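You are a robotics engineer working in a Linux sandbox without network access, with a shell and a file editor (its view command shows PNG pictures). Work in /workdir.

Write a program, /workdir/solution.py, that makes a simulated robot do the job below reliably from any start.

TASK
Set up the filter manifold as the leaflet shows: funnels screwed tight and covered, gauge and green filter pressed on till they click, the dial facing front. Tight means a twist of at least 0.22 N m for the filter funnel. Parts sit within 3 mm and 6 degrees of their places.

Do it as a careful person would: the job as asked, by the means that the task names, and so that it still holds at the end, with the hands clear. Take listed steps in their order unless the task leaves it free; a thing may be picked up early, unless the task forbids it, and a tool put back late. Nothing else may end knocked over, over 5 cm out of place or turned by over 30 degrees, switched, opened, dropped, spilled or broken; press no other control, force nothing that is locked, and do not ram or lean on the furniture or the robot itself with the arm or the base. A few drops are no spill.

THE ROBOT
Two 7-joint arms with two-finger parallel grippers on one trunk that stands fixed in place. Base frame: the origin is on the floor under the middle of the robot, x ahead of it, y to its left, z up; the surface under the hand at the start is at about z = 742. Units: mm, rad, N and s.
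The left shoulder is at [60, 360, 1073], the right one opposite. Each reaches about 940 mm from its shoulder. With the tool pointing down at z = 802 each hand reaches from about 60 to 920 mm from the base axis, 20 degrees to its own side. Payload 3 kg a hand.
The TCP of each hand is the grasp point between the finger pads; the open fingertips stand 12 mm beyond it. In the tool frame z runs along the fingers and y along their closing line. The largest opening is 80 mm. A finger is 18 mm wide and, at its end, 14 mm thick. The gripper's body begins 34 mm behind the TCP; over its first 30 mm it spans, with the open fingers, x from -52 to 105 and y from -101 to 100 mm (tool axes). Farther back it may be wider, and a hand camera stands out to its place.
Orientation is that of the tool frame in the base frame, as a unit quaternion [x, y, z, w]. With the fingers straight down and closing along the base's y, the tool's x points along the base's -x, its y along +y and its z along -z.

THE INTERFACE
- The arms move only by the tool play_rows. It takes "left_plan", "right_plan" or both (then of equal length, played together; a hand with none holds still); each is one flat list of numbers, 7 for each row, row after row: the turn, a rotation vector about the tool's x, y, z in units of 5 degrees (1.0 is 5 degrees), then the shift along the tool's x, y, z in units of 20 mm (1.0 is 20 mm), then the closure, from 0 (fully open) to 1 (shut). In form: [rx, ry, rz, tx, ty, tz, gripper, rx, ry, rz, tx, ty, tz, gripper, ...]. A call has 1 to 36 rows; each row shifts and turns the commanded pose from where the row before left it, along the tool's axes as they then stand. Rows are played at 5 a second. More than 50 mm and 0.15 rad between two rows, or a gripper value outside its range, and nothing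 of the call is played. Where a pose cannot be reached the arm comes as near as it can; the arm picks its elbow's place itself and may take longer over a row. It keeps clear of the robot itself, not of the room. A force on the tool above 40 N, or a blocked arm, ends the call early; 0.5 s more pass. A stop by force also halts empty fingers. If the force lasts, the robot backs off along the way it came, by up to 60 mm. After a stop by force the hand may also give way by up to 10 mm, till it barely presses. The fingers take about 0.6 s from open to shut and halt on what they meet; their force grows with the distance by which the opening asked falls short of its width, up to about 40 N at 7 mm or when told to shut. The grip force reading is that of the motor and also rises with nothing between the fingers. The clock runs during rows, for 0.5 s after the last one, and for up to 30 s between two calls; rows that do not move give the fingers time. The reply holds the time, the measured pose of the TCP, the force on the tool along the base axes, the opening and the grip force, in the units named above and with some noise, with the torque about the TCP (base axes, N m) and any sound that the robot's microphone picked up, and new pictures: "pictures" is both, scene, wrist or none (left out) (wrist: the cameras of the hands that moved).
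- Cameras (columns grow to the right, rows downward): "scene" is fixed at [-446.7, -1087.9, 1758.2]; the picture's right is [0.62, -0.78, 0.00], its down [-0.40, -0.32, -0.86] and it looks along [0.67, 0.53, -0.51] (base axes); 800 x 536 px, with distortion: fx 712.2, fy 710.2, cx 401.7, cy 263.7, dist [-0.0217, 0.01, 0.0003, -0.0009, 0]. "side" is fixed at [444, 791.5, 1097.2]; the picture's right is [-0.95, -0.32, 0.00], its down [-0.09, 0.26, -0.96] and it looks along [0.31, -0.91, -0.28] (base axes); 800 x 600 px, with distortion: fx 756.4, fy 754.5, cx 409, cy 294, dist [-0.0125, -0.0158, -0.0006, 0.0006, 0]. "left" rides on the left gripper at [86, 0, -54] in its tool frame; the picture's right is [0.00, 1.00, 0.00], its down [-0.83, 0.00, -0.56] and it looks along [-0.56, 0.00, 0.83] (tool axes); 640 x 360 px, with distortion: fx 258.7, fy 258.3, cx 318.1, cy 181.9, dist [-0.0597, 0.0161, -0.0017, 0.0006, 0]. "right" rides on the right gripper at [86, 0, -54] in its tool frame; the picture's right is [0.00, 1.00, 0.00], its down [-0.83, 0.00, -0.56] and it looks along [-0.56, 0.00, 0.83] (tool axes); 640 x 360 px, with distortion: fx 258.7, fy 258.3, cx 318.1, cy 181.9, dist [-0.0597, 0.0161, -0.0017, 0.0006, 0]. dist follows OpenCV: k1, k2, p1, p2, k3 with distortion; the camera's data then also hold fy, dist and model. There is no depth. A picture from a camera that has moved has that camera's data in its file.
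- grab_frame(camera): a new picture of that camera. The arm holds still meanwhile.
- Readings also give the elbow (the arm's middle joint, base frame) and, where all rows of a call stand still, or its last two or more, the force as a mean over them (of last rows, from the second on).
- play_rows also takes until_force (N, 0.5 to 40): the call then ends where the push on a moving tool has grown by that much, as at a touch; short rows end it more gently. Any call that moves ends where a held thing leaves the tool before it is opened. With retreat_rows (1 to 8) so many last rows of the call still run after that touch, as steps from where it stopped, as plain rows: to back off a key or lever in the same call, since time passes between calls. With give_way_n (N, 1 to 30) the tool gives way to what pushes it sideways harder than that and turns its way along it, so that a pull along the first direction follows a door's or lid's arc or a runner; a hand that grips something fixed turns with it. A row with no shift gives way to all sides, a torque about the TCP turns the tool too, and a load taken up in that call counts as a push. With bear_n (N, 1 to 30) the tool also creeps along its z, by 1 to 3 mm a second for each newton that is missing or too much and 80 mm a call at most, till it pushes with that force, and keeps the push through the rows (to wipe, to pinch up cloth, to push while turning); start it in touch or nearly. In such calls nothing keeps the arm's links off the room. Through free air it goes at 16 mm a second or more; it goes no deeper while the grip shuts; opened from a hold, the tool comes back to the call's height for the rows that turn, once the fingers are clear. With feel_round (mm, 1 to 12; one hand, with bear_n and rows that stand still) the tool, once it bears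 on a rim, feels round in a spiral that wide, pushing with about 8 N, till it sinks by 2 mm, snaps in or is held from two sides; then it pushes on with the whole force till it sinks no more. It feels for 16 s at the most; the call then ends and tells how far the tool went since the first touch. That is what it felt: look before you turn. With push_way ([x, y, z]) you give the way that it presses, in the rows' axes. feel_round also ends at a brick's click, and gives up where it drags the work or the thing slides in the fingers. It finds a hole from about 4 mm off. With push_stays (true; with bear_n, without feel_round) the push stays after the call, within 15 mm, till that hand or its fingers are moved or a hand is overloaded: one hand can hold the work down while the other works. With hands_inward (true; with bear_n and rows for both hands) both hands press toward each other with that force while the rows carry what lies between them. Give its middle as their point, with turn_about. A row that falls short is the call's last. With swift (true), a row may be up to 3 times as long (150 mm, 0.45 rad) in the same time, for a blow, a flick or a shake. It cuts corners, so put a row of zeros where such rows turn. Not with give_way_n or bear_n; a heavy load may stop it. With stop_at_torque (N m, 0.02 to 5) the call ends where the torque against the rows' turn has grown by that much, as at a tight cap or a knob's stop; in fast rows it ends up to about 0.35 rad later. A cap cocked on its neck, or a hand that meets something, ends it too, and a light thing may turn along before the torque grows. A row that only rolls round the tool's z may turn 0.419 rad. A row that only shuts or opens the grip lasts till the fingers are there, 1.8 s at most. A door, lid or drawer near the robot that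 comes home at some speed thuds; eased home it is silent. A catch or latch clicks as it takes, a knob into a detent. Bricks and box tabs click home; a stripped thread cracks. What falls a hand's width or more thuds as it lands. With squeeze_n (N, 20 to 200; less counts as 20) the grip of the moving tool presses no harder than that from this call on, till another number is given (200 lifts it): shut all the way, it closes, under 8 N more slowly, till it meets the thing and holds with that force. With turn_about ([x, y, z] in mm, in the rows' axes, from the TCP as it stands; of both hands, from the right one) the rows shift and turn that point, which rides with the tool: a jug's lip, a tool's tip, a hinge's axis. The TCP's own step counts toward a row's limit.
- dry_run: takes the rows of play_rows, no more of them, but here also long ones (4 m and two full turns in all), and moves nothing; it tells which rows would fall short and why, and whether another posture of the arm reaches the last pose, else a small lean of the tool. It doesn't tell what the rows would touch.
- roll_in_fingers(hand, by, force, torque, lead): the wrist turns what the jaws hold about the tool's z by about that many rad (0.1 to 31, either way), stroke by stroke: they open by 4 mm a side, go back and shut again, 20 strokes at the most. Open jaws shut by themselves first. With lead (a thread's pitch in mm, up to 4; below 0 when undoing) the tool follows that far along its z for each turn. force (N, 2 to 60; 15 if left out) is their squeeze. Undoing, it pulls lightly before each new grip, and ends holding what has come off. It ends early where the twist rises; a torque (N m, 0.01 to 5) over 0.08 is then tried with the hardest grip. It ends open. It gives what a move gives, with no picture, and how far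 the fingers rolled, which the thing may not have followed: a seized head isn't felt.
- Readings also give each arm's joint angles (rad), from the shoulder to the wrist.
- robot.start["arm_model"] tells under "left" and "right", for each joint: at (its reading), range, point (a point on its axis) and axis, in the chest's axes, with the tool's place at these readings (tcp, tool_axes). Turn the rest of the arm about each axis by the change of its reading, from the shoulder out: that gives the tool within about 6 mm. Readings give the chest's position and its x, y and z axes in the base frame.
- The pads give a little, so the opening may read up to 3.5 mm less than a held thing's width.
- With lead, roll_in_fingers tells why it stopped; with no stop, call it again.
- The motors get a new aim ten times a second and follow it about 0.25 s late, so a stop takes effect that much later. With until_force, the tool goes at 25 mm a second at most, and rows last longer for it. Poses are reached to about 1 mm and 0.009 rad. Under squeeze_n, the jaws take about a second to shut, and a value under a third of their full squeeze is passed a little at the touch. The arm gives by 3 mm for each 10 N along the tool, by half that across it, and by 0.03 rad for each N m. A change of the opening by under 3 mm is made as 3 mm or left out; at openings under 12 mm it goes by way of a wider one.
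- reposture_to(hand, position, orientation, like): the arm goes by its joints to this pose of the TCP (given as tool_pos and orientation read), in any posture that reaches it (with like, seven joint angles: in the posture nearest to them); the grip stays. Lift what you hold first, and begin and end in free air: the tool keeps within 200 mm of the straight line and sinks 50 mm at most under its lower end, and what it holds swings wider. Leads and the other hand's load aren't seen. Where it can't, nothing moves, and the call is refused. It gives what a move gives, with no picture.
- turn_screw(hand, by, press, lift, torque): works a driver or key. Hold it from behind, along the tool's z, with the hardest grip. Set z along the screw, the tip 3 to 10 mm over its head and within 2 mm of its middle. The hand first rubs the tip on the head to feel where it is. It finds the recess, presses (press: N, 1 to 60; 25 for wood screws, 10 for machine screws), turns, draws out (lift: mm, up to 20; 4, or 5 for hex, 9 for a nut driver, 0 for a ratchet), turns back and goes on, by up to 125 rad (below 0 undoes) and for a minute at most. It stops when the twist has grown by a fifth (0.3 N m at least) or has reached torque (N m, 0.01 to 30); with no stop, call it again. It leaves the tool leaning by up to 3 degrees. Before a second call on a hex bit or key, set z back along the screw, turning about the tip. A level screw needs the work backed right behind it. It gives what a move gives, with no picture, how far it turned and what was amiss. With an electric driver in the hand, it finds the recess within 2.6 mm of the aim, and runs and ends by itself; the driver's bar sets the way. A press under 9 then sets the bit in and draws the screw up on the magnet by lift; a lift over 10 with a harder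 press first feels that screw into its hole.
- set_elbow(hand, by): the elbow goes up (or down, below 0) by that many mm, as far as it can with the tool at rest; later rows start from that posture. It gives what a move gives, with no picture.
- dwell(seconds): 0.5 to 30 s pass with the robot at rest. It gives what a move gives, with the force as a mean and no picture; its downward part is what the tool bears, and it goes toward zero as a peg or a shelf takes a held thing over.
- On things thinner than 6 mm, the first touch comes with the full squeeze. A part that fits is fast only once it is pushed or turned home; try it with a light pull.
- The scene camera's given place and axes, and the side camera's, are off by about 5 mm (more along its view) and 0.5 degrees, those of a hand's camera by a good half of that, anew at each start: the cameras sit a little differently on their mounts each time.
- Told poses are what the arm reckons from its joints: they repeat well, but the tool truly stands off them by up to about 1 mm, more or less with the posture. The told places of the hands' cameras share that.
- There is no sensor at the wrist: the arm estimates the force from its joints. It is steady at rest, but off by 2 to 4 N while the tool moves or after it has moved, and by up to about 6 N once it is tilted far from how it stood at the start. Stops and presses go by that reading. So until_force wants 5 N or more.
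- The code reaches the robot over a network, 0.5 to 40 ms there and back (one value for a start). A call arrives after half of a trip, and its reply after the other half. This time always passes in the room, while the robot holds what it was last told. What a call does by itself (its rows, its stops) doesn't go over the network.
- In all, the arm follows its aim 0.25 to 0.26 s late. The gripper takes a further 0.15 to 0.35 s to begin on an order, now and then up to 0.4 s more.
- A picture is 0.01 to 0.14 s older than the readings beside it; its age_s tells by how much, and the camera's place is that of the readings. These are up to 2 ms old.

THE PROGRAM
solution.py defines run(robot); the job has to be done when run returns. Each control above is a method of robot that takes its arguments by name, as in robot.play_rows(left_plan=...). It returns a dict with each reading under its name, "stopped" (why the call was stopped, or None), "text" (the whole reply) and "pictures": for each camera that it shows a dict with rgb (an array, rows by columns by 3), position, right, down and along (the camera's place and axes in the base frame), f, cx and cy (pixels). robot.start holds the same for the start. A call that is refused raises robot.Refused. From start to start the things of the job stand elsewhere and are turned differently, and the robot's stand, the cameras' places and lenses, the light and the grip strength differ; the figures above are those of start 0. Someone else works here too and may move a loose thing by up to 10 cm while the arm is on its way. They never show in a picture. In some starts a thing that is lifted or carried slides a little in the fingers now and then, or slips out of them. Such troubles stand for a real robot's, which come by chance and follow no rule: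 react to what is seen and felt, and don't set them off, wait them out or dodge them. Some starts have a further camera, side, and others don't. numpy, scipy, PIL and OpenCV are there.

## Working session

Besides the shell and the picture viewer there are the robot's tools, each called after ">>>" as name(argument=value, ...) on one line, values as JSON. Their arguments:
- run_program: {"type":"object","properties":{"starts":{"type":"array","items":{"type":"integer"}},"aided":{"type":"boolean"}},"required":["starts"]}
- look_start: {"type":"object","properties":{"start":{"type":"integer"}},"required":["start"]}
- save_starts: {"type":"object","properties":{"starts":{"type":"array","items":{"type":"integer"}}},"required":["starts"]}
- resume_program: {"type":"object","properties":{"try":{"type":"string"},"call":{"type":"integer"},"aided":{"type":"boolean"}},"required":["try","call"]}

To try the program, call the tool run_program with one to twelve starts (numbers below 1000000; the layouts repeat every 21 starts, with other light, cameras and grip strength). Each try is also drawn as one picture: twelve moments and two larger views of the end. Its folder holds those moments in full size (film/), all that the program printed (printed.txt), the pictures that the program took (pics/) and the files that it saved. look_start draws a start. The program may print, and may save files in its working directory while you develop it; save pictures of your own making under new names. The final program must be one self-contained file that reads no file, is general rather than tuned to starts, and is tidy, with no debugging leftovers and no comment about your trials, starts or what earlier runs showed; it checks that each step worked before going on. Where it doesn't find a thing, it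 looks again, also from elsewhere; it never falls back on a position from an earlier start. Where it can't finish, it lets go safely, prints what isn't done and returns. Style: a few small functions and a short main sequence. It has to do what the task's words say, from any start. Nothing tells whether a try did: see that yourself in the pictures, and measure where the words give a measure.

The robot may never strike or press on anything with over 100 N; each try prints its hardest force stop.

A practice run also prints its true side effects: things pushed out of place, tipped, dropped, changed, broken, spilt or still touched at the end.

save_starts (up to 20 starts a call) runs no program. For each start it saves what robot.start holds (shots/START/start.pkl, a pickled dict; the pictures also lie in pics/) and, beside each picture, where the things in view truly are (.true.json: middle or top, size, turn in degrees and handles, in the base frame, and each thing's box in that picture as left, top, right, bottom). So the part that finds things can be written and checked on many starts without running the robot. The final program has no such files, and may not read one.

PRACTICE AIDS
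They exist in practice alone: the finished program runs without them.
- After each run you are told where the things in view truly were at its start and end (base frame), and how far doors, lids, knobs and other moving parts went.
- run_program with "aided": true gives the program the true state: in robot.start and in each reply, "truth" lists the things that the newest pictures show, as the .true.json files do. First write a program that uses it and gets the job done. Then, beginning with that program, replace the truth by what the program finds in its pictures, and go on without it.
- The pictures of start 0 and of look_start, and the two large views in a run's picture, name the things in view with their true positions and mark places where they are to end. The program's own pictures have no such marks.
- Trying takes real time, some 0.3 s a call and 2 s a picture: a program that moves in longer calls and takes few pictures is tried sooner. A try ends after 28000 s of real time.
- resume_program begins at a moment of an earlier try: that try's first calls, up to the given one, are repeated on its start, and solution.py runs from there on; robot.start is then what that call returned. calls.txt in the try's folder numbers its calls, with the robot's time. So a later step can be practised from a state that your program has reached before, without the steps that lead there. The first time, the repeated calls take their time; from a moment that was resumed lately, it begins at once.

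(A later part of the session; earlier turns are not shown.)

```bash
cd /workdir && cat src/e_job.py
```

```text
# ---------------------------------------------------------------- the job

THREAD_PITCH, THREAD_TURN, NIP, TIGHT = 3, 720, 6, 0.55
PROBES = [0 * X, *turned(np.array([0, 180, 90, 270])).apply(2 * X), *turned(np.arange(0, 360, 60)).apply(3.8 * X)]


def insert(hand, seat, rot):
    """Lowers the held part onto its seat, feeling for the opening if it meets the rim."""
    home = seat.pos - rot.apply(hand.load.pos)
    for probe in PROBES:
        hand.go((home + probe + Z * (seat.kind.depth + 4), rot), step=6)
        for _ in range(2):
            hand.move((home + probe - 4 * Z, rot), step=1.5, until_force=6)
            if hand.pos[2] - home[2] < seat.kind.depth / 2 + 0.5:
                return
    raise Setback(f'the {seat.kind.name} does not go onto its seat')


def press(hand):
    """Pushes down in small steps, yielding sideways, till the part clicks; then takes the push off."""
    calm, aim = hand.read('ft_force'), hand.pos[2]
    while not hand.clicked and hand.read('ft_force')[2] < 33 and hand.pos[2] - aim < 36:
        hand.move((hand.pos + 0.2 * (hand.read('ft_force') - calm) * [1, 1, 0] - 3 * Z, hand.rot), step=1.6)
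        aim = hand.pos[2] if hand.reply['stopped'] else aim - 3
        if hand.reply['stopped']:
            break
    hand.move((hand.pos + Z * max(0, hand.pos[2] - aim - 1), hand.rot), step=5)
    if not hand.clicked:
        raise Setback(f'the {hand.load.kind.name} did not click')
    hand.release()


def leave(hand, seat):
    """Lets go of a part that only rests on its seat, and looks whether it sits right."""
    hand.release()
    if not sits(seat, [hand.look((hand.pos + 60 * Z, hand.rot), step=15)]):
        raise Setback(f'the {seat.kind.name} does not sit right')


def screw(hand, rot, longest):
    """Turns the funnel down stroke by stroke, then nips it up till two fresh grips meet the torque."""
    top, total, stops = hand.pos, 0, []

    def level(angle):
        return top - Z * THREAD_PITCH * min(angle, THREAD_TURN) / 360

    while total < THREAD_TURN + 360 and stops[-3:] != ['early'] * 3:
        slack = THREAD_TURN - NIP - total
        stroke, pace = (min(slack, longest), 3) if slack > 3 else (max(slack + 2.5 * NIP, NIP), 1.5)
        stopped = hand.move((level(total + stroke) - 0.7 * Z, turned(-stroke) * rot), turn=pace, stop_at_torque=TIGHT)
        total += max(1, hand.twist(top, rot) - hand.twist(top, hand.rot))
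        firm = slack <= 3 and ('torque grew' in hand.reply['text'] or hand.read('wrist_torque')[2] > TIGHT - 0.1)
        stops.append('firm' if firm else 'early' if stopped else None)
        hand.release(8)
        if stops[-3:].count('firm') == 2:
            return
        hand.move((level(total), rot))
        hand.jaws(0)
    hand.release(8)
    raise Stuck('a funnel does not screw tight')


class Job:
    def __init__(self, robot):
        self.hands = Hand(robot, 'left', 1), Hand(robot, 'right', -1)
        self.bench, self.failed, self.trying = Bench(), [], []

    def planner(self, part=None):
        return Planner(self.bench, self.hands, self.failed, part)

    def plan(self, parts, seat):
        for room in ROOMS:
            plans = [plan for part in parts for plan in self.planner(part).choices(seat, room)]
            if plans:
                return min(plans, key=lambda plan: plan.cost)

    def rise(self, hand):
        if hand.pos[2] < self.bench.table + 225:
            hand.move((np.r_[hand.pos[:2], self.bench.table + 230], hand.rot), step=40)

    def park(self, but=None):
        for hand in self.hands:
            pos = np.array([640, 460 * hand.side, self.bench.table + 300])
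            if hand is not but and norm(hand.pos - pos) > 20:
                self.rise(hand)
                hand.move((pos, facing(0, 0)), step=40)
                hand.unwind(pos, facing(0, 0))

    def sweep(self, x):
        """Pictures from a row of places above the bench; the first ones also calibrate the cameras."""
        views = []
        for hand, places in zip(self.hands, ((20, 160, 300), (-540, -400, -260, -120))):
            self.park(but=hand)
            self.rise(hand)
            hand.jaws(80)
            shots = []
            for y in places:
                hand.move((np.array([x, y, self.bench.table + 231]), facing(0, -10)), step=40, pictures='wrist')
                shots.append(hand.shot())
            hand.camera = hand.camera or calibrate([View(*shot, np.zeros(6), None) for shot in shots])
            views += [View(*shot, *hand.camera) for shot in shots]
        return views

    def survey(self):
        """Finds the manifold and the parts, looking from elsewhere while some are missing."""
        views, seen = [], False
        for x in (680, 740, 600):
            fresh = self.sweep(x)
            views += fresh
            if self.bench.find_manifold(fresh):
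                self.bench.take_stock(fresh, views)
                seen = True
                if self.bench.complete and self.bench.certain:
                    break
        if not seen:
            raise Stuck('the manifold is not to be seen')
        if not self.bench.laid_out:
            self.bench.laid_out, self.bench.first_views = list(self.bench.loose), views

    def rake(self, part):
        """Sweeps a part that no grip reaches out into the open, if it lies close in front of the manifold."""
        ahead = self.bench.manifold.rot.apply(X)
        gap, ways = (self.bench.manifold.pos - part.middle) @ ahead, list(self.planner(part).rakes())
        self.bench.doubted.append(part)
        if 0 < gap < 130 and ways:
            _, hand, pos, rot = min(ways, key=lambda way: way[0])
            self.park(but=hand)
            self.trying, hand.closure = [(hand, pos, rot)], 1
            hand.go(*self.planner().route(hand, pos + 55 * Z, rot))
            hand.move((pos, rot), step=3, until_force=6)
            hand.move((hand.pos - ahead * (140 - gap + (pos - part.middle) @ ahead), rot), step=5, until_force=15)
        self.bench.loose.remove(part)

    def approach(self, seat):
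        """Brings a hand over a part, looking from two heights, till the part is seen to lie still."""
        parts = self.bench.stock(seat.kind)
        parts = [part for part in parts if part.bottom > self.bench.table + 40] or parts
        for _ in range(5):
            plan = self.plan(parts, seat)
            if not plan:
                for part in parts[:1]:
                    self.rake(part)
                raise Setback(f'no {seat.kind.name} could be taken')
            hand, part = plan.hand, plan.part
            self.park(but=hand)
            self.trying = [(hand, *grasp(part, plan.hold))]
            hand.closure = max(0, 1 - plan.opening / 80)
            for rise in (75, 28):
                pos, rot = grasp(part, plan.hold)
                route = self.planner().route(hand, pos + Z * rise, rot) if rise == 75 else [(pos + Z * rise, rot)]
                part = self.bench.refind(part, hand.look(*route))
                if not part.matches(plan.part, 6, 7):
                    break
            else:
                return replace(plan, part=part)
            parts = [part]
        raise Setback(f'the {seat.kind.name} does not lie still')

    def pick(self, seat):
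        plan = self.approach(seat)
        hand, part = plan.hand, plan.part
        pos, rot = grasp(part, plan.hold)
        hand.go((pos + 16 * Z, rot), (pos, rot), step=5, until_force=12)
        hand.jaws(0)
        hand.hold(part)
        hand.load = hand.load.moved(-Y * hand.load.at(Z * part.grip[0])[1])
        between = hand.load.cloud[(abs(hand.load.cloud[:, ::2]) < 9).all(1), 1]
        if not -5 < hand.read('opening') - 2 * between.max(initial=0) < 2.5:
            hand.release()
            raise Setback(f'the fingers did not close on the {part.kind.name} as they should')
        self.bench.loose.remove(part)
        hand.lift()
        self.trying = []
        return plan

    def set_down(self, hand, spot, rot):
        """Puts the held part on the bench."""
        def home():
            hanging = hand.load.carried(0, rot)
            return hanging.resting(spot).pos - hanging.pos

        hand.go(*self.planner().route(hand, home() + 20 * Z, rot, self.bench.lane(hand.pos)), step=30)
        for _ in range(3):
            hand.move((home() - 8 * Z, rot), step=2, until_force=6)
            if hand.pos[2] < home()[2] + 3:
                break
        self.bench.loose.append(hand.held.settled().resting(spot))
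        hand.release(20)
        hand.go((hand.pos + 60 * Z, rot), step=15)

    def hover(self, hand, kind, y, rot):
        """Brings the held part over its seat, looking from two heights at how it hangs and where the seat is."""
        def above(gap):
            return self.bench.seat(kind, y).pos - hand.plumb(rot).apply(hand.load.pos) + Z * gap, hand.plumb(rot)

        lane = self.bench.lane(hand.pos, y)
        view = hand.look(*self.planner().route(hand, *above(kind.depth + 38), lane), step=30)
        hand.check_load(view)
        self.bench.refind_manifold(view, hand.held)
        view = hand.look(above(kind.depth + 14), step=8)
        hand.check_load(view)
        if kind is not FUNNEL:
            self.bench.refind_manifold(view, hand.held)
        return self.bench.seat(kind, y), hand.plumb(rot)

    def install(self, hand, kind, y, rot):
        """Brings the held part to its seat and fastens it there."""
        if kind is FUNNEL:
            rot, stroke = self.planner().stroke(hand, self.bench.seat(kind, y).pos - rot.apply(hand.load.pos), rot)
        seat, rot = self.hover(hand, kind, y, rot)
        self.trying, hand.clicked = [(hand, hand.pos - 14 * Z, rot)], False
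        insert(hand, seat, rot)
        if kind is FUNNEL:
            screw(hand, rot, stroke)
        elif kind in (GAUGE, FILTER):
            press(hand)
        else:
            leave(hand, seat)
        self.bench.note(self.bench.done + [(kind, y)])
        self.trying = []
        hand.go((np.r_[hand.pos[:2], seat.pos[2] + seat.grip[0] + 70], hand.rot), step=15)

    def mount(self, kind, y):
        for _ in range(8):
            plan = self.pick(self.bench.seat(kind, y))
            if plan.spot is None:
                return self.install(plan.hand, kind, y, plan.end)
            self.set_down(plan.hand, plan.spot, plan.end)
        raise Setback(f'the {kind.name} will not stand up')

    def let_go(self):
        """Empties the hands, and keeps in mind which pose did not work out."""
        self.failed, self.trying = self.failed + self.trying, []
        for hand in 3 * self.hands:
            with suppress(Setback):
                if hand.load:
                    hand.lift()
                    self.set_down(hand, self.planner().spot, self.planner().berth(hand))
            with suppress(Setback):
                if hand.load and hand.move((np.r_[hand.pos[:2], self.bench.table], hand.rot), step=4, until_force=7):
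                    hand.release()
                elif hand.load:
                    self.park()


def run(robot):
    job = Job(robot)
    for _ in range(16):
        try:
            job.survey()
            steps = job.bench.to_do
            if not steps or not job.bench.stock(steps[0][0]):
                break
            for kind, y in steps:
                job.mount(kind, y)
        except (Setback, robot.Refused) as setback:
            print(f'Looking again: {setback}.')
            job.let_go()
        except Stuck as reason:
            print(f'Giving up: {reason}.')
            break
    job.park()
    for kind, y in job.bench.to_do:
        print(f'Not done: the {kind.name} at {y} mm from the middle of the manifold.')
```

```bash
cd /workdir && cat src/c_hands.py src/d_bench.py
```

```text
# ---------------------------------------------------------------- hands

class Setback(Exception):
    """A step did not work out, and can be tried again after a new look."""


class Stuck(Exception):
    """A step failed in a way that trying again could only make worse."""


REACH = 710
# In tool axes: where the pads bear; points on a finger's tip and back; points on the body, camera and wrist.
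PAD = 4 * Z
FINGER_BACK = np.array([*grid((-9, 0, 9), (0, 7), [12]), *[
    (x, np.interp(z, (-23, -5, 12), (26, 18, 14)), z) for x in (-10, 0, 10) for z in range(-24, 13, 4)]])
BODY = np.vstack([grid(span(22, 11), np.linspace(-101, 101, 21), [-34]), grid((-22, 22), span(100, 20), [-70]),
                  grid((-52, -40), span(18, 9), (-43, -81)), grid([96], span(13, 13), [-46]),
                  grid((45, 60, 75, 110), span(13, 13), [-63]),
                  *[turned(np.arange(0, 360, 20)).apply([60, 0, z]) for z in (-100, -150, -200, -250)]])


def fingers(opening):
    finger = FINGER_BACK + Y * opening / 2
    return np.r_[finger, finger * [1, -1, 1]] - PAD


def spread(points, rots):
    """The points as each of the rotations turns them."""
    return points @ np.swapaxes(rots.as_matrix(), -1, -2)


def facing(heading, lean):
    """The tool's orientation with the fingers down, their tips leaning out toward the heading."""
    return turned(heading, 180 - lean)


def wrapped(degrees):
    return (degrees + 180) % 360 - 180


class Hand:
    """One arm; its position is that of the pads, and `load` is what it holds, in its own axes."""

    def __init__(self, robot, name, side):
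        self.robot, self.name, self.side, self.reply = robot, name, side, robot.start
        self.shoulder = np.array([60, 360 * side, 1073])
        self.closure, self.load, self.clicked, self.camera = 0, None, False, None

    def read(self, what):
        return np.array(self.reply[f'{self.name}_{what}'], float)

    rot = property(lambda self: Rot.from_quat(self.read('orientation')))
    pos = property(lambda self: self.read('tool_pos') + self.rot.apply(PAD))
    held = property(lambda self: self.load.carried(self.pos, self.rot))

    def hold(self, thing):
        self.load = thing.carried(-self.rot.inv().apply(self.pos), self.rot.inv())

    def plumb(self, rot):
        """This orientation, corrected if the load would hang askew in it."""
        hanging = self.load.carried(0, rot)
        return hanging.tipped(0).rot * self.load.rot.inv() if 3.5 < hanging.tilt < 25 else rot

    def shot(self):
        return self.reply['pictures'][self.name], self.read('tool_pos'), self.rot, self.read('opening')

    def stretch(self, pos, rot):
        """How far the wrist is from the shoulder."""
        along = rot.apply(Z)
        way = pos - 211 * along - self.shoulder
        return norm(way - 88 * unit(way - along * (way * along).sum(-1, keepdims=True)))

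    def drawn_in(self, pos, rot):
        """The place, brought nearer to the shoulder if the arm does not reach it."""
        excess = np.maximum(self.stretch(pos, rot) - REACH, 0)
        return pos - 1.2 * excess[..., None] * unit((pos - self.shoulder) * [1, 1, 0])

    def bearing(self, pos):
        return np.degrees(np.arctan2(pos[..., 1] - self.shoulder[1], pos[..., 0] - self.shoulder[0]))

    def twist(self, pos, rot):
        """How far the hand is turned about the vertical from the middle of the wrist's range."""
        x, y = rot.as_quat().T[:2]
        return wrapped(2 * np.degrees(np.arctan2(-x, y)) - self.bearing(pos) + 45 * self.side)

    def between(self, start, end, step, turn):
        """Poses from start to end, at most so many mm and degrees apart, turning within the wrist's range."""
        swing = self.twist(*end) + self.bearing(end[0]) - self.twist(*start) - self.bearing(start[0])
        rest = ((turned(swing) * start[1]).inv() * end[1]).as_rotvec()
        count = max(norm(end[0] - start[0]) / step, np.hypot(swing, 1.1 * np.degrees(norm(rest))) / turn)
        share = np.linspace(0, 1, int(count) + 2)
        rots = turned(share * swing) * start[1] * Rot.from_rotvec(np.outer(share, rest))
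        return self.drawn_in(start[0] + np.outer(share, end[0] - start[0]), rots), rots

    def play(self, rows, **options):
        self.reply = self.robot.play_rows(**{f'{self.name}_plan': np.ravel(rows).tolist()}, **options)
        self.clicked |= bool(re.search('heard.*(snap|click)', self.reply['text']))
        if self.load and (self.read('opening') < 3 or 'left the tool' in self.reply['text']):
            lost, self.load = self.load, None
            raise Setback(f'the {lost.kind.name} slipped out of the fingers')

    def move(self, *poses, step=35, turn=7, pictures='none', **options):
        """Moves through the poses, and tells whether something stopped it on the way."""
        path = [(self.pos, self.rot)]
        for pose in poses:
            points, rots = self.between(path[-1], pose, step, turn)
            path += [(points[i], rots[i]) for i in range(1, len(points))]
        rows = [np.r_[(a.inv() * b).as_rotvec(degrees=True) / 5, (a.inv().apply(q - b.apply(PAD) - p) + PAD) / 20,
                      self.closure] for (p, a), (q, b) in zip(path, path[1:] + path[-1:])]
        while rows:
            self.play(rows[:36], pictures='none' if rows[36:] else pictures, **options)
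            rows = [] if self.reply['stopped'] or 'out of reach' in self.reply['text'] else rows[36:]
        return bool(self.reply['stopped'])

    def go(self, *poses, **options):
        """Moves through free air, and checks that the hand arrives."""
        pos, rot = poses[-1]
        if self.move(*poses, **options) or norm(self.pos - pos) > 6 or (self.rot * rot.inv()).magnitude() > 0.07:
            raise Setback(f'the {self.name} hand did not get to {pos.round()}')

    def unwind(self, pos, rot):
        """Brings the arm to this pose in its first posture, if its shoulder or wrist has wound away from that."""
        first = np.array(self.robot.start[f'{self.name}_joint angles'])
        if abs(self.read('joint angles') - first)[[0, 1, 2, 4]].max() > 0.9:
            with suppress(self.robot.Refused):
                self.reply = self.robot.reposture_to(hand=self.name, position=(pos - rot.apply(PAD)).tolist(),
                                                     orientation=rot.as_quat().tolist(), like=first.tolist())

    def look(self, *poses, **options):
        self.go(*poses, pictures='wrist', **options)
        return View(*self.shot(), *self.camera)

    def check_load(self, view):
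        held = track_held(self.held, view)
        if held.score < 0.25:
            raise Setback(f'the {held.kind.name} has shifted in the fingers')
        self.hold(held)

    def lift(self):
        """Lifts the load a little; if more comes with it than a loose part weighs, puts it back."""
        pos, rot, name = self.pos, self.rot, self.load.kind.name
        if self.move((pos + 22 * Z, rot), step=6) or self.read('ft_force')[2] < -11:
            self.move((pos, rot), step=3)
            self.release()
            raise Setback(f'the {name} does not come free')

    def jaws(self, opening):
        self.closure = max(0, 1 - opening / 80)
        self.play([[0] * 6 + [self.closure]] * 2)

    def release(self, room=12):
        self.load = None
        self.jaws(self.read('opening') + room)


# ---------------------------------------------------------------- the bench

STEPS = [(GAUGE, NIPPLES[0]), (FILTER, NIPPLES[1])] + [(k, y) for k in (SUPPORT, FUNNEL, COVER) for y in STATIONS]
LIKELY, SURE = 0.6, 0.85
# In the manifold's axes: tops of its feet and levers, and the slope behind it where the leaflet leans.
FITTINGS = np.vstack([[(x, y, min(56, 72 - abs(x))) for x in span(62, 2) for y in (-123, -120, -117, 117, 120, 123)],
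                      grid(np.arange(-32, -10, 2), np.add.outer(STATIONS, span(4, 2)).ravel(), [70]),
                      [(95 + 0.6 * z, y, z) for y in span(220, 2) for z in range(0, 240, 3)]])
LANE = 110
# Tops of the pegs and sockets on which parts stand in their tray.
HOLDERS = {kind: grid(span(r, 2), span(r, 2), [21]) for kind, r in ((GAUGE, 4), (FILTER, 4), (SUPPORT, 8))}
# Heights that the hand's body keeps over the bare bench, over the trays, and everywhere else.
BARE, TRAY, CLUTTER = 5, 19, 62
# What it costs a plan to bring the hand within so many mm of something.
CROWDING = {0: 200, 2: 30, 4: 6, 6: 3, 14: 1}


def cells(points):
    """Row and column of each point in a map of the bench with cells of 2 mm."""
    index = np.clip(np.rint((points[..., :2] - [300, -900]) / 2), 0, [399, 799]).astype(np.int32)
    return index[..., 0], index[..., 1]


def around(points, margin):
    """Which cells of the map lie within the margin of the area that the points span."""
    outside = np.ones((400, 800), np.uint8)
    cv2.fillConvexPoly(outside, cv2.convexHull(np.stack(cells(np.array(points))[::-1], -1)), 0)
    return cv2.distanceTransform(outside, cv2.DIST_L2, 5) < margin / 2


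def sits(seat, views):
    """Whether the pictures show the part that belongs on this seat there."""
    found = fit(seat, nearest(views, seat))
    return found.score > 0.38 and found.matches(seat, 4.5, 6.5)


class Bench:
    """What is known of the things on the bench."""

    def __init__(self):
        self.manifold = None
        self.loose = []         # parts that lie about
        self.laid_out = []      # the parts as they were first found
        self.first_views = []   # the pictures that showed them so
        self.done = []          # steps that are done
        self.doubted = []       # finds that a close look did not bear out

    table = property(lambda self: self.manifold.pos[2] if self.manifold else 742)
    things = property(lambda self: [self.manifold, *self.loose])
    mounted = property(lambda self: [self.seat(*step) for step in self.done])
    complete = property(lambda self: not any(map(self.missing, PARTS)))
    certain = property(lambda self: not self.laid_out or all(self.credit(part) > SURE for part in self.loose))
    to_do = property(lambda self: [step for step in STEPS if step not in self.done])

    def seat(self, kind, y):
        return Thing(kind, self.manifold.at([0, y, kind.seat]), self.manifold.rot)

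    def lane(self, pos, *stops):
        """Places that lead out in front of the manifold and along it, so that nothing is carried along over it."""
        x, y, _ = self.manifold.rot.inv().apply(pos - self.manifold.pos)
        entry = [np.clip(y, -200, 200)] if x > -LANE else []
        return [self.manifold.at([-LANE, stop, 0]) for stop in (*entry, *stops)]

    def stock(self, kind):
        return [part for part in self.loose if part.kind is kind]

    def missing(self, kind):
        return len(self.stock(kind)) < sum(k is kind for k, _ in self.to_do)

    def note(self, done):
        self.done = done
        self.manifold = replace(self.manifold, extras=[
            lathe.placed(np.array([0, y, kind.seat])) for kind, y in done for lathe in kind.lathes])

    def find_manifold(self, views):
        known = self.manifold
        found = fit(known, nearest(views, known), self.loose, LEVEL) if known else Thing(MANIFOLD)
        for view in sorted(views, key=lambda v: abs(v.eye[1] - np.mean([w.eye[1] for w in views]))):
            if found.score < 0.75:
                found = best([found, *search(found, view, views, self.table)])
        if found.score > 0.5:
            self.manifold = found.settled()
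        return found.score > 0.5

    def credit(self, part):
        """A find's score, weighed by how likely it is that a part lies just so."""
        unmoved = any(p.kind is part.kind and p.matches(part, 8, 8) for p in self.laid_out)
        doubts = sum(p.kind is part.kind and clash(part, p) for p in self.doubted)
        sunk = max(0, self.table - 2 - part.bottom)
        credit = part.score * 1.4 ** unmoved * np.exp(-(sunk / 6) ** 2)
        return min(credit, 0.55 + (credit - 0.55) * 0.6 ** doubts)

    def look_alike(self, part):
        """Whether a find is something else, which the first pictures show in that place as well."""
        if not self.laid_out or any(norm(p.middle - part.middle) < 40 for p in self.laid_out):
            return False
        return fit(part, nearest(self.first_views, part), (), NUDGED, FINE).score > 0.6 * part.score

    def refit(self, part, views):
        views, others = nearest(views, part), [thing for thing in self.things if thing is not part]
        return at_rest(fit(part, views, others, FREE, FINE), views, others)

    def admit(self, parts, views, least):
        """Adds the likeliest of these finds, as long as parts of their kind are missing."""
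        for part in sorted(parts, key=self.credit, reverse=True):
            known = any(clash(part, other) for other in self.things + self.mounted)
            if self.missing(part.kind) and self.credit(part) > 0.7 * least and not known:
                part = self.refit(part, views)
                if self.credit(part) > least and not self.look_alike(part):
                    self.loose.append(part)

    def take_stock(self, fresh, views):
        """Checks that the parts, and the covers on the funnels, are where they were, and looks for the others."""
        self.note([(kind, y) for kind, y in self.done if kind is not COVER or sits(self.seat(kind, y), views)])
        known = [self.refit(part, views) for part in self.loose]
        self.loose = [part for part in known if self.credit(part) > SURE]
        unsure = [part for part in known if part not in self.loose]
        begun = bool(self.laid_out)
        for on_manifold in sorted({False, begun}):
            for kind in filter(self.missing, PARTS):
                level = self.table + (kind.seat + 6 if on_manifold else 3)
                for view in nearest(fresh, self.manifold) if on_manifold else fresh:
                    unsure += search(Thing(kind), view, views, level, self.things, begun)
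                self.admit(unsure, views, SURE)
        self.admit(unsure, views, LIKELY)

    def refind(self, part, view):
        """The loose part as a close picture shows it, unless the manifold blocks the view."""
        if self.manifold.hides(part.cloud[::23], view.eye).mean() > 0.6:
            return part
        self.loose.remove(part)
        found = track(part, view, self.things, FREE, grid(span(12, 1.2), span(12, 1.2), span(3, 3)))
        found = at_rest(found, [view], self.things)
        if found.score < 0.45 or any(clash(found, other) for other in self.loose):
            self.doubted.append(part)
            raise Setback(f'the {part.kind.name} is not where it was')
        self.loose.append(found)
        return found

    def refind_manifold(self, view, held):
        found = track(self.manifold, view, [held, *self.loose], NUDGED, grid(span(8, 1), span(8, 1), [0]))
        if found.score < 0.33:
            raise Setback('the manifold is not where it was')
        self.manifold = found.settled()

    def relief(self, but):
        """For each margin, a map of the heights that the hand has to stay above."""
        places = np.array([thing.pos for thing in (self.manifold, *self.laid_out)])
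        floor = np.where(around(np.r_[places, places * Y], 105), BARE, CLUTTER)
        for side in (1, -1):
            tray = places[side * (places[:, 1] - places[0, 1]) > 0]
            floor = np.maximum(floor, TRAY * around(tray, 65)) if len(tray) else floor
        points = np.vstack([self.manifold.at(FITTINGS), *[thing.cloud for thing in self.things if thing is not but],
                            *[HOLDERS[p.kind] + [*p.pos[:2], self.table] for p in self.laid_out if p.kind in HOLDERS]])
        tops = np.zeros(floor.shape, np.float32)
        np.maximum.at(tops, cells(points), points[:, 2])
        return {margin: np.maximum(self.table + floor, margin + cv2.dilate(
            tops, cv2.getStructuringElement(cv2.MORPH_ELLIPSE, (margin + 1,) * 2))) for margin in CROWDING}


# ---------------------------------------------------------------- planning

SWINGS = span(150, 5)
ROOMS = 24, 10      # how much wider than a part the jaws open: as a rule, and in a tight place


@dataclass
class Plan:
    """How to take a part (`hold`: the tool's orientation in the part's axes) and how to put it down again,
    on its seat or, as a step on the way, at a spot on the bench."""
    cost: float
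    hand: Hand
    part: Thing
    hold: Rot
    opening: float
    end: Rot
    spot: np.ndarray


def grasp(part, hold):
    """The hand's pose for holding a part, with the fingertips just clear of what it lies on."""
    height, width = part.grip
    pos, rot = part.at(Z * height), part.rot * hold
    lowest = pos[2] + spread(fingers(width + ROOMS[0]), rot)[..., 2].min(-1)
    return pos + np.multiply.outer(np.maximum(part.bottom + 1 - lowest, 0), Z), rot


class Planner:
    """Chooses hand, grip and route for one part; `failed` holds poses that did not work out."""

    def __init__(self, bench, hands, failed, part):
        self.bench, self.hands, self.failed, self.part, self.relief = bench, hands, failed, part, bench.relief(part)

    def crowding(self, pos, rots, opening):
        tips = pos[..., None, :] + spread(fingers(min(opening, 80)), rots)
        tips[..., 2] = np.maximum(tips[..., 2], self.bench.table + TRAY + 1)
        points = np.concatenate([tips, pos[..., None, :] + spread(BODY - PAD, rots)], -2)
        where = cells(points)
        return sum(cost * (points[..., 2] < self.relief[margin][where]).any(-1) for margin, cost in CROWDING.items())

    def strain(self, hand, pos, rots):
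        stretch, twist = hand.stretch(pos, rots), hand.twist(pos, rots)
        cost = 0.5 * np.maximum(stretch - REACH + 30, 0) + 20 * np.maximum(stretch - REACH + 8, 0)
        cost += 0.05 * abs(twist - 45 * hand.side + hand.bearing(pos) / 2) + 5 * np.maximum(abs(twist) - 145, 0)
        for who, where, rot in self.failed:
            cost += 15 * (who is hand) * (norm(pos - where) < 30) * np.exp(-((rots * rot.inv()).magnitude() / 0.5) ** 2)
        return cost

    @cached_property
    def spot(self):
        """A bare place that both hands reach: far from the bench's edge, unless the part needs room to be turned."""
        manifold = self.bench.manifold
        gap = 125 if self.part and self.part.matches(replace(self.part, rot=manifold.rot), np.inf, 15) else 185
        spots = manifold.at(grid(span(25, 25) - gap, span(120, 15), [0]))
        ground = self.relief[14][cells(spots[:, None] + grid(span(32, 8), span(48, 8), [0]))]
        wanted = np.clip(manifold.pos + [-gap, 30, 0], [0, -120, 0], [np.inf, 0, np.inf])
        return spots[np.argmin(norm(spots - wanted) + 200 * (ground - self.bench.table).mean(1))]

    def plans(self, part, seat, spot, room):
        """Each hand's best way to take the part to its seat or, given a spot, to stand it up there."""
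        kind, (height, width) = part.kind, part.grip
        holds = grid(range(0, 360, 90 if kind is GAUGE else 5), range(-180, 180, 5))
        axes = (part.rot * facing(*holds.T)).as_matrix()
        holds = holds[(axes[:, 2, 2] < -0.55) & (abs(axes[:, 2, 1]) < abs(axes[:, 2, 1]).min() + 0.3)]
        pos, rots = grasp(part, facing(*holds.T))
        caution = 6 if any(norm(where - part.middle) < 40 for _, where, _ in self.failed) else 1
        taking = caution * self.crowding(pos, rots, width + room) + 40 * abs(rots.apply(Y)[:, 2])
        taking += 0.3 * (pos[:, 2] - part.at(Z * height)[2]) ** 2
        ends = grid(range(0, 360, 5), span(55, 5))
        end_pos, end_rots = (seat.pos if spot is None else spot) + Z * max(height, 20), seat.rot * facing(*ends.T)
        giving = self.crowding(end_pos, end_rots, width + 12) + 0.4 * abs(ends[:, 1] - kind.lean)
        giving += (spot is None) * np.maximum(-ends[:, 1], 0)
        askew = abs(holds[:, 1:] - ends[:, 1]) + 0.15 * (kind is GAUGE) * abs(wrapped(holds[:, :1] - ends[:, 0]))
        for hand in self.hands:
            costs = np.add.outer(taking + self.strain(hand, pos, rots), giving + self.strain(hand, end_pos, end_rots))
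            costs += askew * (1000 if spot is None else 0.8)
            i, j = np.unravel_index(costs.argmin(), costs.shape)
            yield Plan(costs[i, j], hand, part, facing(*holds[i]), width + room, end_rots[j], spot)

    def choices(self, seat, room):
        """The workable next moves that bring the part nearer to the seat."""
        detour = 6 + min(plan.cost for plan in self.plans(seat.resting(self.spot), seat, None, room))
        return [replace(plan, cost=plan.cost + extra) for spot, extra in ((None, 0), (self.spot, detour))
                for plan in self.plans(self.part, seat, spot, room) if plan.cost < CROWDING[0]]

    def swing_costs(self, hand, pos, rot, opening):
        rots = turned(SWINGS) * rot
        return self.crowding(pos, rots, opening) + self.strain(hand, pos, rots)

    def berth(self, hand):
        """The hand's orientation, turned about the vertical to suit putting its load on the spot."""
        costs = self.swing_costs(hand, self.spot + Z * (hand.pos[2] - hand.held.bottom), hand.rot, 80)
        return turned(SWINGS[costs.argmin()]) * hand.rot

    def stroke(self, hand, pos, rot):
        """Start and angle of the longest free clockwise turn of the hand about the vertical, a quarter at most."""
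        free = SWINGS[self.swing_costs(hand, pos, rot, 66) < CROWDING[2]]
        run = max(np.split(free, np.flatnonzero(np.diff(free) > 5) + 1), key=len)
        if len(run) < 4:
            raise Setback('there is no room to turn the funnel')
        run = run[max(0, (len(run) - 19) // 2):][:19]
        return turned(run[-1]) * rot, run[-1] - run[0]

    def rakes(self):
        """For each hand that can: cost, hand, and a pose with its shut fingers as far behind the part as they get."""
        heading, lean, behind = grid(range(0, 360, 10), span(50, 5), range(0, 48, 2)).T
        pos = self.part.middle + np.outer(behind, self.bench.manifold.rot.apply(X))
        pos[:, 2] = max(pos[0, 2], self.bench.table + 22)
        rots = self.bench.manifold.rot * facing(heading, lean)
        for hand in self.hands:
            costs = self.crowding(pos, rots, 0) + self.strain(hand, pos, rots) + 0.1 * abs(lean) + 1.5 * (48 - behind)
            if costs.min() < CROWDING[0]:
                yield costs.min(), hand, pos[costs.argmin()], rots[costs.argmin()]

    def route(self, hand, pos, rot, via=()):
        """Poses that lead to this one, rising no sooner and no higher than what is in the way requires."""
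        poses = [(hand.pos, hand.rot), *[(place, rot) for place in (*via, pos)]]
        shape = np.vstack([fingers(80), BODY - PAD, hand.load.cloud[::11] if hand.load else PAD])
        ground, height, route = np.maximum(self.relief[14], self.relief[0] + 14), hand.pos[2], []
        for start, end in zip(poses, poses[1:]):
            points, rots = hand.between(start, end, 8, 4)
            swept = spread(shape, rots)
            height = max(height, end[0][2], (ground[cells(points[:, None] + swept)] - swept[..., 2]).max() + 3)
            route += [(np.r_[place[:2], height], turn) for place, turn in (start, end)]
        return route + [(pos, rot)]
```

```bash
cd /workdir && cat src/b_models.py; ls runs/031_start316 runs/031_start316/pics | head -120; tail -150 runs/031_start316/calls.txt | cut -c1-150
```

```text
# ---------------------------------------------------------------- finding things

# How far (mm, rad) a fit may stray from its first guess.
LEVEL = np.diag([10, 10, 5, 0.004, 0.004, 0.3]) ** 2
FREE = np.diag([10, 10, 5, 0.2, 0.2, 0.3]) ** 2
NUDGED = np.diag([3, 3, 0.3, 0.001, 0.001, 0.01]) ** 2
# How far (pixels) the rounds of a fit look for edges.
COARSE, FINE = (4, 2.5, 1.5, 1), (2, 1.5, 1, 1)
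HAND_SHADE = 38


def colouring(thing, views, others, shifts=np.zeros((1, 3))):
    """How well the worst of a thing's colours is met, at each shift; one that fills few pixels counts little."""
    met, whole = {'': np.ones(len(shifts))}, {'': 1}
    for view in views:
        points, colours, sizes = thing.faces(view.eye)
        sizes = sizes * view.shows(points, others) * (norm(points - view.tool_pos) > HAND_SHADE)
        for c in set(colours):
            met[c] = met.get(c, 4e-4) + view.looks(c, points[colours == c] + shifts[:, None]) @ sizes[colours == c]
            whole[c] = whole.get(c, 4e-4) + sizes[colours == c].sum()
    return np.min([met[c] / whole[c] for c in met], axis=0)


def fit(thing, views, others=(), slack=FREE, reaches=COARSE):
    """The thing moved till its edges meet the pictures', and scored by edges and colours (1 is usual)."""
    moved, first = np.zeros(6), thing
    for reach in reaches:
        equations, due = [], 0
        for view in views:
            points, tangents = thing.edges(view.eye, 2.5)
            shown = view.shows(points, others)
            equations.append(view.equations(points[shown], tangents[shown], thing.middle, reach))
            due += max(shown.sum(), min(0.65 * len(shown), 130))
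        step, met = robust_step(equations, reach, moved, slack)
        moved += step
        thing = first.moved(moved[:3], Rot.from_rotvec(moved[3:]))
    return replace(thing, score=met / due / thing.kind.clarity * colouring(thing, views, others)[0])


def at_rest(thing, views, others):
    """A fitted thing as it would rest on level ground, unless the pictures speak against that."""
    level = thing.settled()
    if not level.matches(thing, 1, 6):
        level = best(fit(level, views, others, LEVEL, reaches) for reaches in (COARSE, FINE))
    return level if level.score >= 0.88 * thing.score else thing


def slide(thing, views, shifts, others=None):
    """The thing at that one of the shifts which suits the pictures best, roughly scored."""
    scores = 0
    for view in views:
        points, tangents = thing.edges(view.eye, 5)
        weights = (view.normals(points, tangents)[1] @ [1, -1j]) ** 2
        if others is not None:
            weights *= view.shows(points, others)
        grooves = view.at(view.grooves, view.project(points + shifts[:, None]))
        scores = scores + (grooves @ weights).real / (1 + abs(weights).sum())
    best = np.argsort(scores)[-12:]
    scores = scores[best] * colouring(thing, views, others or (), shifts[best])
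    return replace(thing.moved(shifts[best[np.argmax(scores)]]), score=scores.max())


def attitudes(model, fallen):
    kind = model.kind
    if kind is MANIFOLD:
        return [turned(yaw) * model.rot for yaw in span(20, 2)]
    return [turned(yaw, tilt, spin) for tilt in (0, *kind.rests * fallen)
            for spin in ([0] if kind is not GAUGE or not tilt else range(0, 360, 180 if tilt <= 90 else 90))
            for yaw in (range(0, 360, 20) if tilt % 180 or kind is GAUGE else [0])]


def clash(a, b):
    """Whether two things would take up the same room."""
    if b.kind is MANIFOLD:
        return norm(b.cloud - a.middle - 4 * Z).min() < 10
    return norm(a.middle - b.middle) < 26


def guesses(model, view, level, fallen):
    """Rough poses, on this level, at which the picture may show such a thing."""
    kind, step = model.kind, max(1.5, (view.eye[2] - level) / 130)
    side = span(130 * step, step)
    spots = (view.eye * [1, 1, 0] + grid(side, side, [level])).reshape(len(side), -1, 3)
    middles = spots + Z * (25 if fallen else kind.middle)
    colour, within = kind.cue
    near = cv2.dilate(np.uint8(view.looks(colour, middles) > 0.5), np.ones((2 * int(within / step) + 3,) * 2))
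    spots = spots[(near > 0) & view.covers(middles)]
    tiles = np.rint(spots[:, :2] / (28 * step)) @ [1, 1000]
    tiles = [spots[tiles == tile] for tile in np.unique(tiles)]
    return [slide(replace(model, rot=rot).resting(tile.mean(0)), [view], tile - tile.mean(0))
            for rot in attitudes(model, fallen) for tile in tiles]


def nearest(views, thing):
    """The pictures that show the thing best."""
    views = sorted(views, key=lambda view: norm(view.eye - thing.middle))
    return [view for view in views if view.covers(thing.middle)][:3] or views[:1]


def search(model, view, views, level, others=(), fallen=False):
    """Such things as one picture suggests, each fitted to all pictures that cover it; best first."""
    tried, found = [], []
    for guess in sorted(guesses(model, view, level, fallen), key=lambda thing: -thing.score)[:300]:
        if len(tried) == (20 if fallen else 8):
            break
        if sum(norm(guess.middle - t.middle) < 20 for t in tried) > 4 * fallen or any(clash(guess, o) for o in others):
            continue
        tried.append(guess)
        seen_in = nearest(views, guess)
        depths = np.outer(span(21, 1.5), unit(view.eye - guess.middle))
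        guess = slide(guess, seen_in, depths, others) if len(seen_in) > 1 else guess
        found.append(fit(guess, seen_in, others, FREE if fallen else LEVEL))
    return sorted(found, key=lambda thing: -thing.score)


def best(things):
    return max(things, key=lambda thing: thing.score)


def track(thing, view, others, slack, shifts, turns=(UPRIGHT,), margin=1.05):
    """The thing where it was, unless the picture favours one of the shifts and turns by the margin."""
    stray = best(slide(thing.moved(0, turn), [view], shifts, others) for turn in turns)
    stayed, strayed = [fit(guess, [view], others, slack, FINE) for guess in (thing, stray)]
    return strayed if strayed.score > stayed.score * margin else stayed


def track_held(thing, view):
    """The same for a thing between the pads, which mostly slides down and turns about their closing line."""
    across = view.tool_rot.apply(Y)
    slack = np.diag([0.2, 0.2, 2, 0.01, 0.01, 0.01]) ** 2 + np.kron(np.diag([1, 0.02]) ** 2, np.outer(across, across))
    shifts = grid(span(1.5, 0.75), np.arange(-15, 2, 0.75)) @ [np.cross(across, Z), Z]
    return track(thing, view, (), slack, shifts, Rot.from_rotvec(np.outer(span(20, 4), across), degrees=True), 1.3)
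runs/031_start316:
calls.txt
film
film.png
pics
printed.txt
solution.py

runs/031_start316/pics:
000_left.json
000_left.png
000_right.json
000_right.png
000_scene.json
000_scene.png
000_side.json
000_side.png
003_left.json
003_left.png
005_left.json
005_left.png
006_left.json
006_left.png
010_right.json
010_right.png
011_right.json
011_right.png
012_right.json
012_right.png
014_right.json
014_right.png
017_left.json
017_left.png
018_left.json
018_left.png
024_left.json
024_left.png
025_left.json
025_left.png
040_left.json
040_left.png
042_left.json
042_left.png
056_right.json
056_right.png
057_right.json
057_right.png
062_right.json
062_right.png
064_right.json
064_right.png
078_left.json
078_left.png
080_left.json
080_left.png
092_right.json
092_right.png
093_right.json
093_right.png
098_right.json
098_right.png
099_right.json
099_right.png
104_right.json
104_right.png
109_left.json
109_left.png
110_left.json
110_left.png
122_right.json
122_right.png
123_right.json
123_right.png
128_right.json
128_right.png
129_right.json
129_right.png
134_right.json
134_right.png
138_left.json
138_left.png
139_left.json
139_left.png
151_right.json
151_right.png
152_right.json
152_right.png
157_right.json
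157_right.png
158_right.json
158_right.png
162_right.json
162_right.png
165_right.json
165_right.png
166_right.json
166_right.png
173_left.json
173_left.png
175_left.json
175_left.png
176_left.json
176_left.png
179_right.json
179_right.png
180_right.json
180_right.png
181_right.json
181_right.png
182_right.json
182_right.png
183_right.json
183_right.png
185_right.json
185_right.png
189_right.json
189_right.png
194_left.json
194_left.png
195_left.json
335 764.9 s play_rows
336 765.8 s play_rows
337 767.1 s play_rows
338 768.6 s play_rows
339 770.5 s play_rows
340 771.4 s play_rows
341 773.6 s play_rows
342 775.3 s play_rows
343 776.9 s play_rows
344 777.8 s play_rows
345 779.4 s play_rows
346 781.0 s play_rows
347 782.3 s play_rows
348 783.2 s play_rows
349 784.5 s play_rows
350 786.8 s play_rows
351 788.5 s play_rows
352 789.5 s play_rows
353 791.3 s play_rows
354 792.8 s play_rows
355 794.1 s play_rows
356 795.0 s play_rows
357 797.1 s play_rows
358 798.6 s play_rows
359 800.3 s play_rows
360 801.2 s play_rows
361 802.6 s play_rows
362 804.9 s play_rows
363 806.6 s play_rows
364 807.5 s play_rows
365 809.2 s play_rows
366 811.5 s play_rows
367 812.8 s play_rows
368 813.7 s play_rows
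369 815.6 s play_rows
370 817.5 s play_rows
371 819.2 s play_rows
372 820.1 s play_rows
373 821.8 s play_rows
374 823.7 s play_rows
375 825.4 s play_rows
376 826.3 s play_rows
377 828.2 s play_rows
378 830.9 s play_rows
379 832.6 s play_rows
380 833.5 s play_rows
381 835.4 s play_rows
382 837.3 s play_rows
383 839.0 s play_rows
384 839.9 s play_rows
385 841.8 s play_rows
386 843.3 s play_rows
387 845.0 s play_rows
388 845.9 s play_rows
389 847.2 s play_rows
390 849.2 s play_rows
391 850.5 s play_rows
392 851.4 s play_rows
393 852.7 s play_rows
394 854.2 s play_rows
395 856.0 s play_rows
396 856.9 s play_rows
397 858.7 s play_rows
398 860.6 s play_rows
399 861.8 s play_rows
400 862.7 s play_rows
401 864.0 s play_rows
402 865.5 s play_rows
403 867.6 s play_rows
404 868.6 s play_rows
405 869.9 s play_rows
406 872.6 s play_rows
407 874.1 s play_rows
408 875.1 s play_rows
409 876.9 s play_rows
410 878.4 s play_rows
411 880.0 s play_rows
412 880.9 s play_rows
413 882.2 s play_rows
414 883.7 s play_rows
415 885.2 s play_rows
416 886.2 s play_rows
417 887.8 s play_rows
418 889.7 s play_rows
419 891.2 s play_rows
420 892.2 s play_rows
421 893.5 s play_rows
422 895.4 s play_rows
423 897.1 s play_rows
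424 898.0 s play_rows
425 899.9 s play_rows
426 902.2 s play_rows
427 903.9 s play_rows
428 904.9 s play_rows
429 906.7 s play_rows
430 909.0 s play_rows
431 910.7 s play_rows
432 911.6 s play_rows
433 913.3 s play_rows
434 915.6 s play_rows
435 917.3 s play_rows
436 918.2 s play_rows
437 919.6 s play_rows
438 921.5 s play_rows
439 923.2 s play_rows
440 924.1 s play_rows
441 926.0 s play_rows
442 927.9 s play_rows
443 929.6 s play_rows
444 930.7 s play_rows
445 932.7 s play_rows
446 934.6 s play_rows
447 936.2 s play_rows
448 937.1 s play_rows
449 938.9 s play_rows
450 940.8 s play_rows
451 942.4 s play_rows
452 943.3 s play_rows
453 945.1 s play_rows
454 947.4 s play_rows
455 949.0 s play_rows
456 949.9 s play_rows
457 951.7 s play_rows
458 953.6 s play_rows
459 955.8 s play_rows
460 956.7 s play_rows
461 958.5 s play_rows
462 960.9 s play_rows
463 962.6 s play_rows
464 963.5 s play_rows
465 965.3 s play_rows
466 967.6 s play_rows
467 969.6 s play_rows
468 970.5 s play_rows
469 972.4 s play_rows
470 973.8 s play_rows
471 975.2 s play_rows
472 976.1 s play_rows
473 977.7 s play_rows
474 980.0 s play_rows
475 981.8 s play_rows
476 982.7 s play_rows
477 984.4 s play_rows
478 986.3 s play_rows
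479 987.6 s play_rows
480 988.5 s play_rows
481 989.9 s play_rows
482 991.2 s play_rows
483 992.5 s play_rows
484 995.6 s play_rows
```

```bash
cd /workdir && ls runs/031_start316/pics/*.png | tail -40 | xargs -n1 basename | tr '\n' ' '; echo; sed -n 215,300p runs/031_start316/calls.txt | awk '{printf "%s:%s ", $1,$2}'; cat dev/build.sh; ls dev
```

```text
098_right.png 099_right.png 104_right.png 109_left.png 110_left.png 122_right.png 123_right.png 128_right.png 129_right.png 134_right.png 138_left.png 139_left.png 151_right.png 152_right.png 157_right.png 158_right.png 162_right.png 165_right.png 166_right.png 173_left.png 175_left.png 176_left.png 179_right.png 180_right.png 181_right.png 182_right.png 183_right.png 185_right.png 189_right.png 194_left.png 195_left.png 197_left.png 200_right.png 201_right.png 202_right.png 203_right.png 204_right.png 206_right.png 210_right.png 211_right.png 
215:583.3 216:584.3 217:586.1 218:588.4 219:590.1 220:591.1 221:592.9 222:594.6 223:596.2 224:597.1 225:598.7 226:600.6 227:601.7 228:602.7 229:604.5 230:606.8 231:608.3 232:609.3 233:610.9 234:613.2 235:614.5 236:615.4 237:617.3 238:619.2 239:620.9 240:621.9 241:623.7 242:625.2 243:626.5 244:627.4 245:628.8 246:630.3 247:631.8 248:632.7 249:634.6 250:636.5 251:638.6 252:639.5 253:641.4 254:643.3 255:644.8 256:645.7 257:647.6 258:649.9 259:651.2 260:652.1 261:653.9 262:656.1 263:657.8 264:658.7 265:660.5 266:662.1 267:663.4 268:664.3 269:666.1 270:667.1 271:668.8 272:669.7 273:671.0 274:673.2 275:674.7 276:675.6 277:676.9 278:678.5 279:680.2 280:681.1 281:682.4 282:684.4 283:685.5 284:686.4 285:688.0 286:689.7 287:691.9 288:692.8 289:694.6 290:696.6 291:697.7 292:698.6 293:699.9 294:702.2 295:704.4 296:705.3 297:706.6 298:708.1 299:709.7 300:710.6 #!/bin/sh
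cd /workdir; cat src/[a-z]_*.py > solution.py; [ "$1" = clean ] || cat dev/wrap.py $1 >> solution.py; python3 -c "import solution" && wc -l solution.py; rm -rf __pycache__
a_vision_old.py
aided1.py
build.sh
bundle.pkl
bundle.py
cam.py
ctx.sh
data.py
drop.py
e1.py
e2.py
e3.py
e4.py
e5.py
e6.py
e7.py
e8.py
ed.py
ends024.png
final_v1.py
final_v2.py
final_v3.py
g163.png
lib0.py
models0.py
mont.py
reach.py
scatter.py
screws.py
show.py
src_v1
stats.py
story.py
t163.py
t163b.py
t_edge.py
t_plan.py
t_rake.py
t_rake2.py
t_sits.py
t_spot.py
t_stock.py
t_survey.py
t_track.py
t_tray.py
t_tray2.py
t_width.py
tight.py
verdict.py
vis.py
worst.py
wrap.py
x_drop.py
x_torque.py
```

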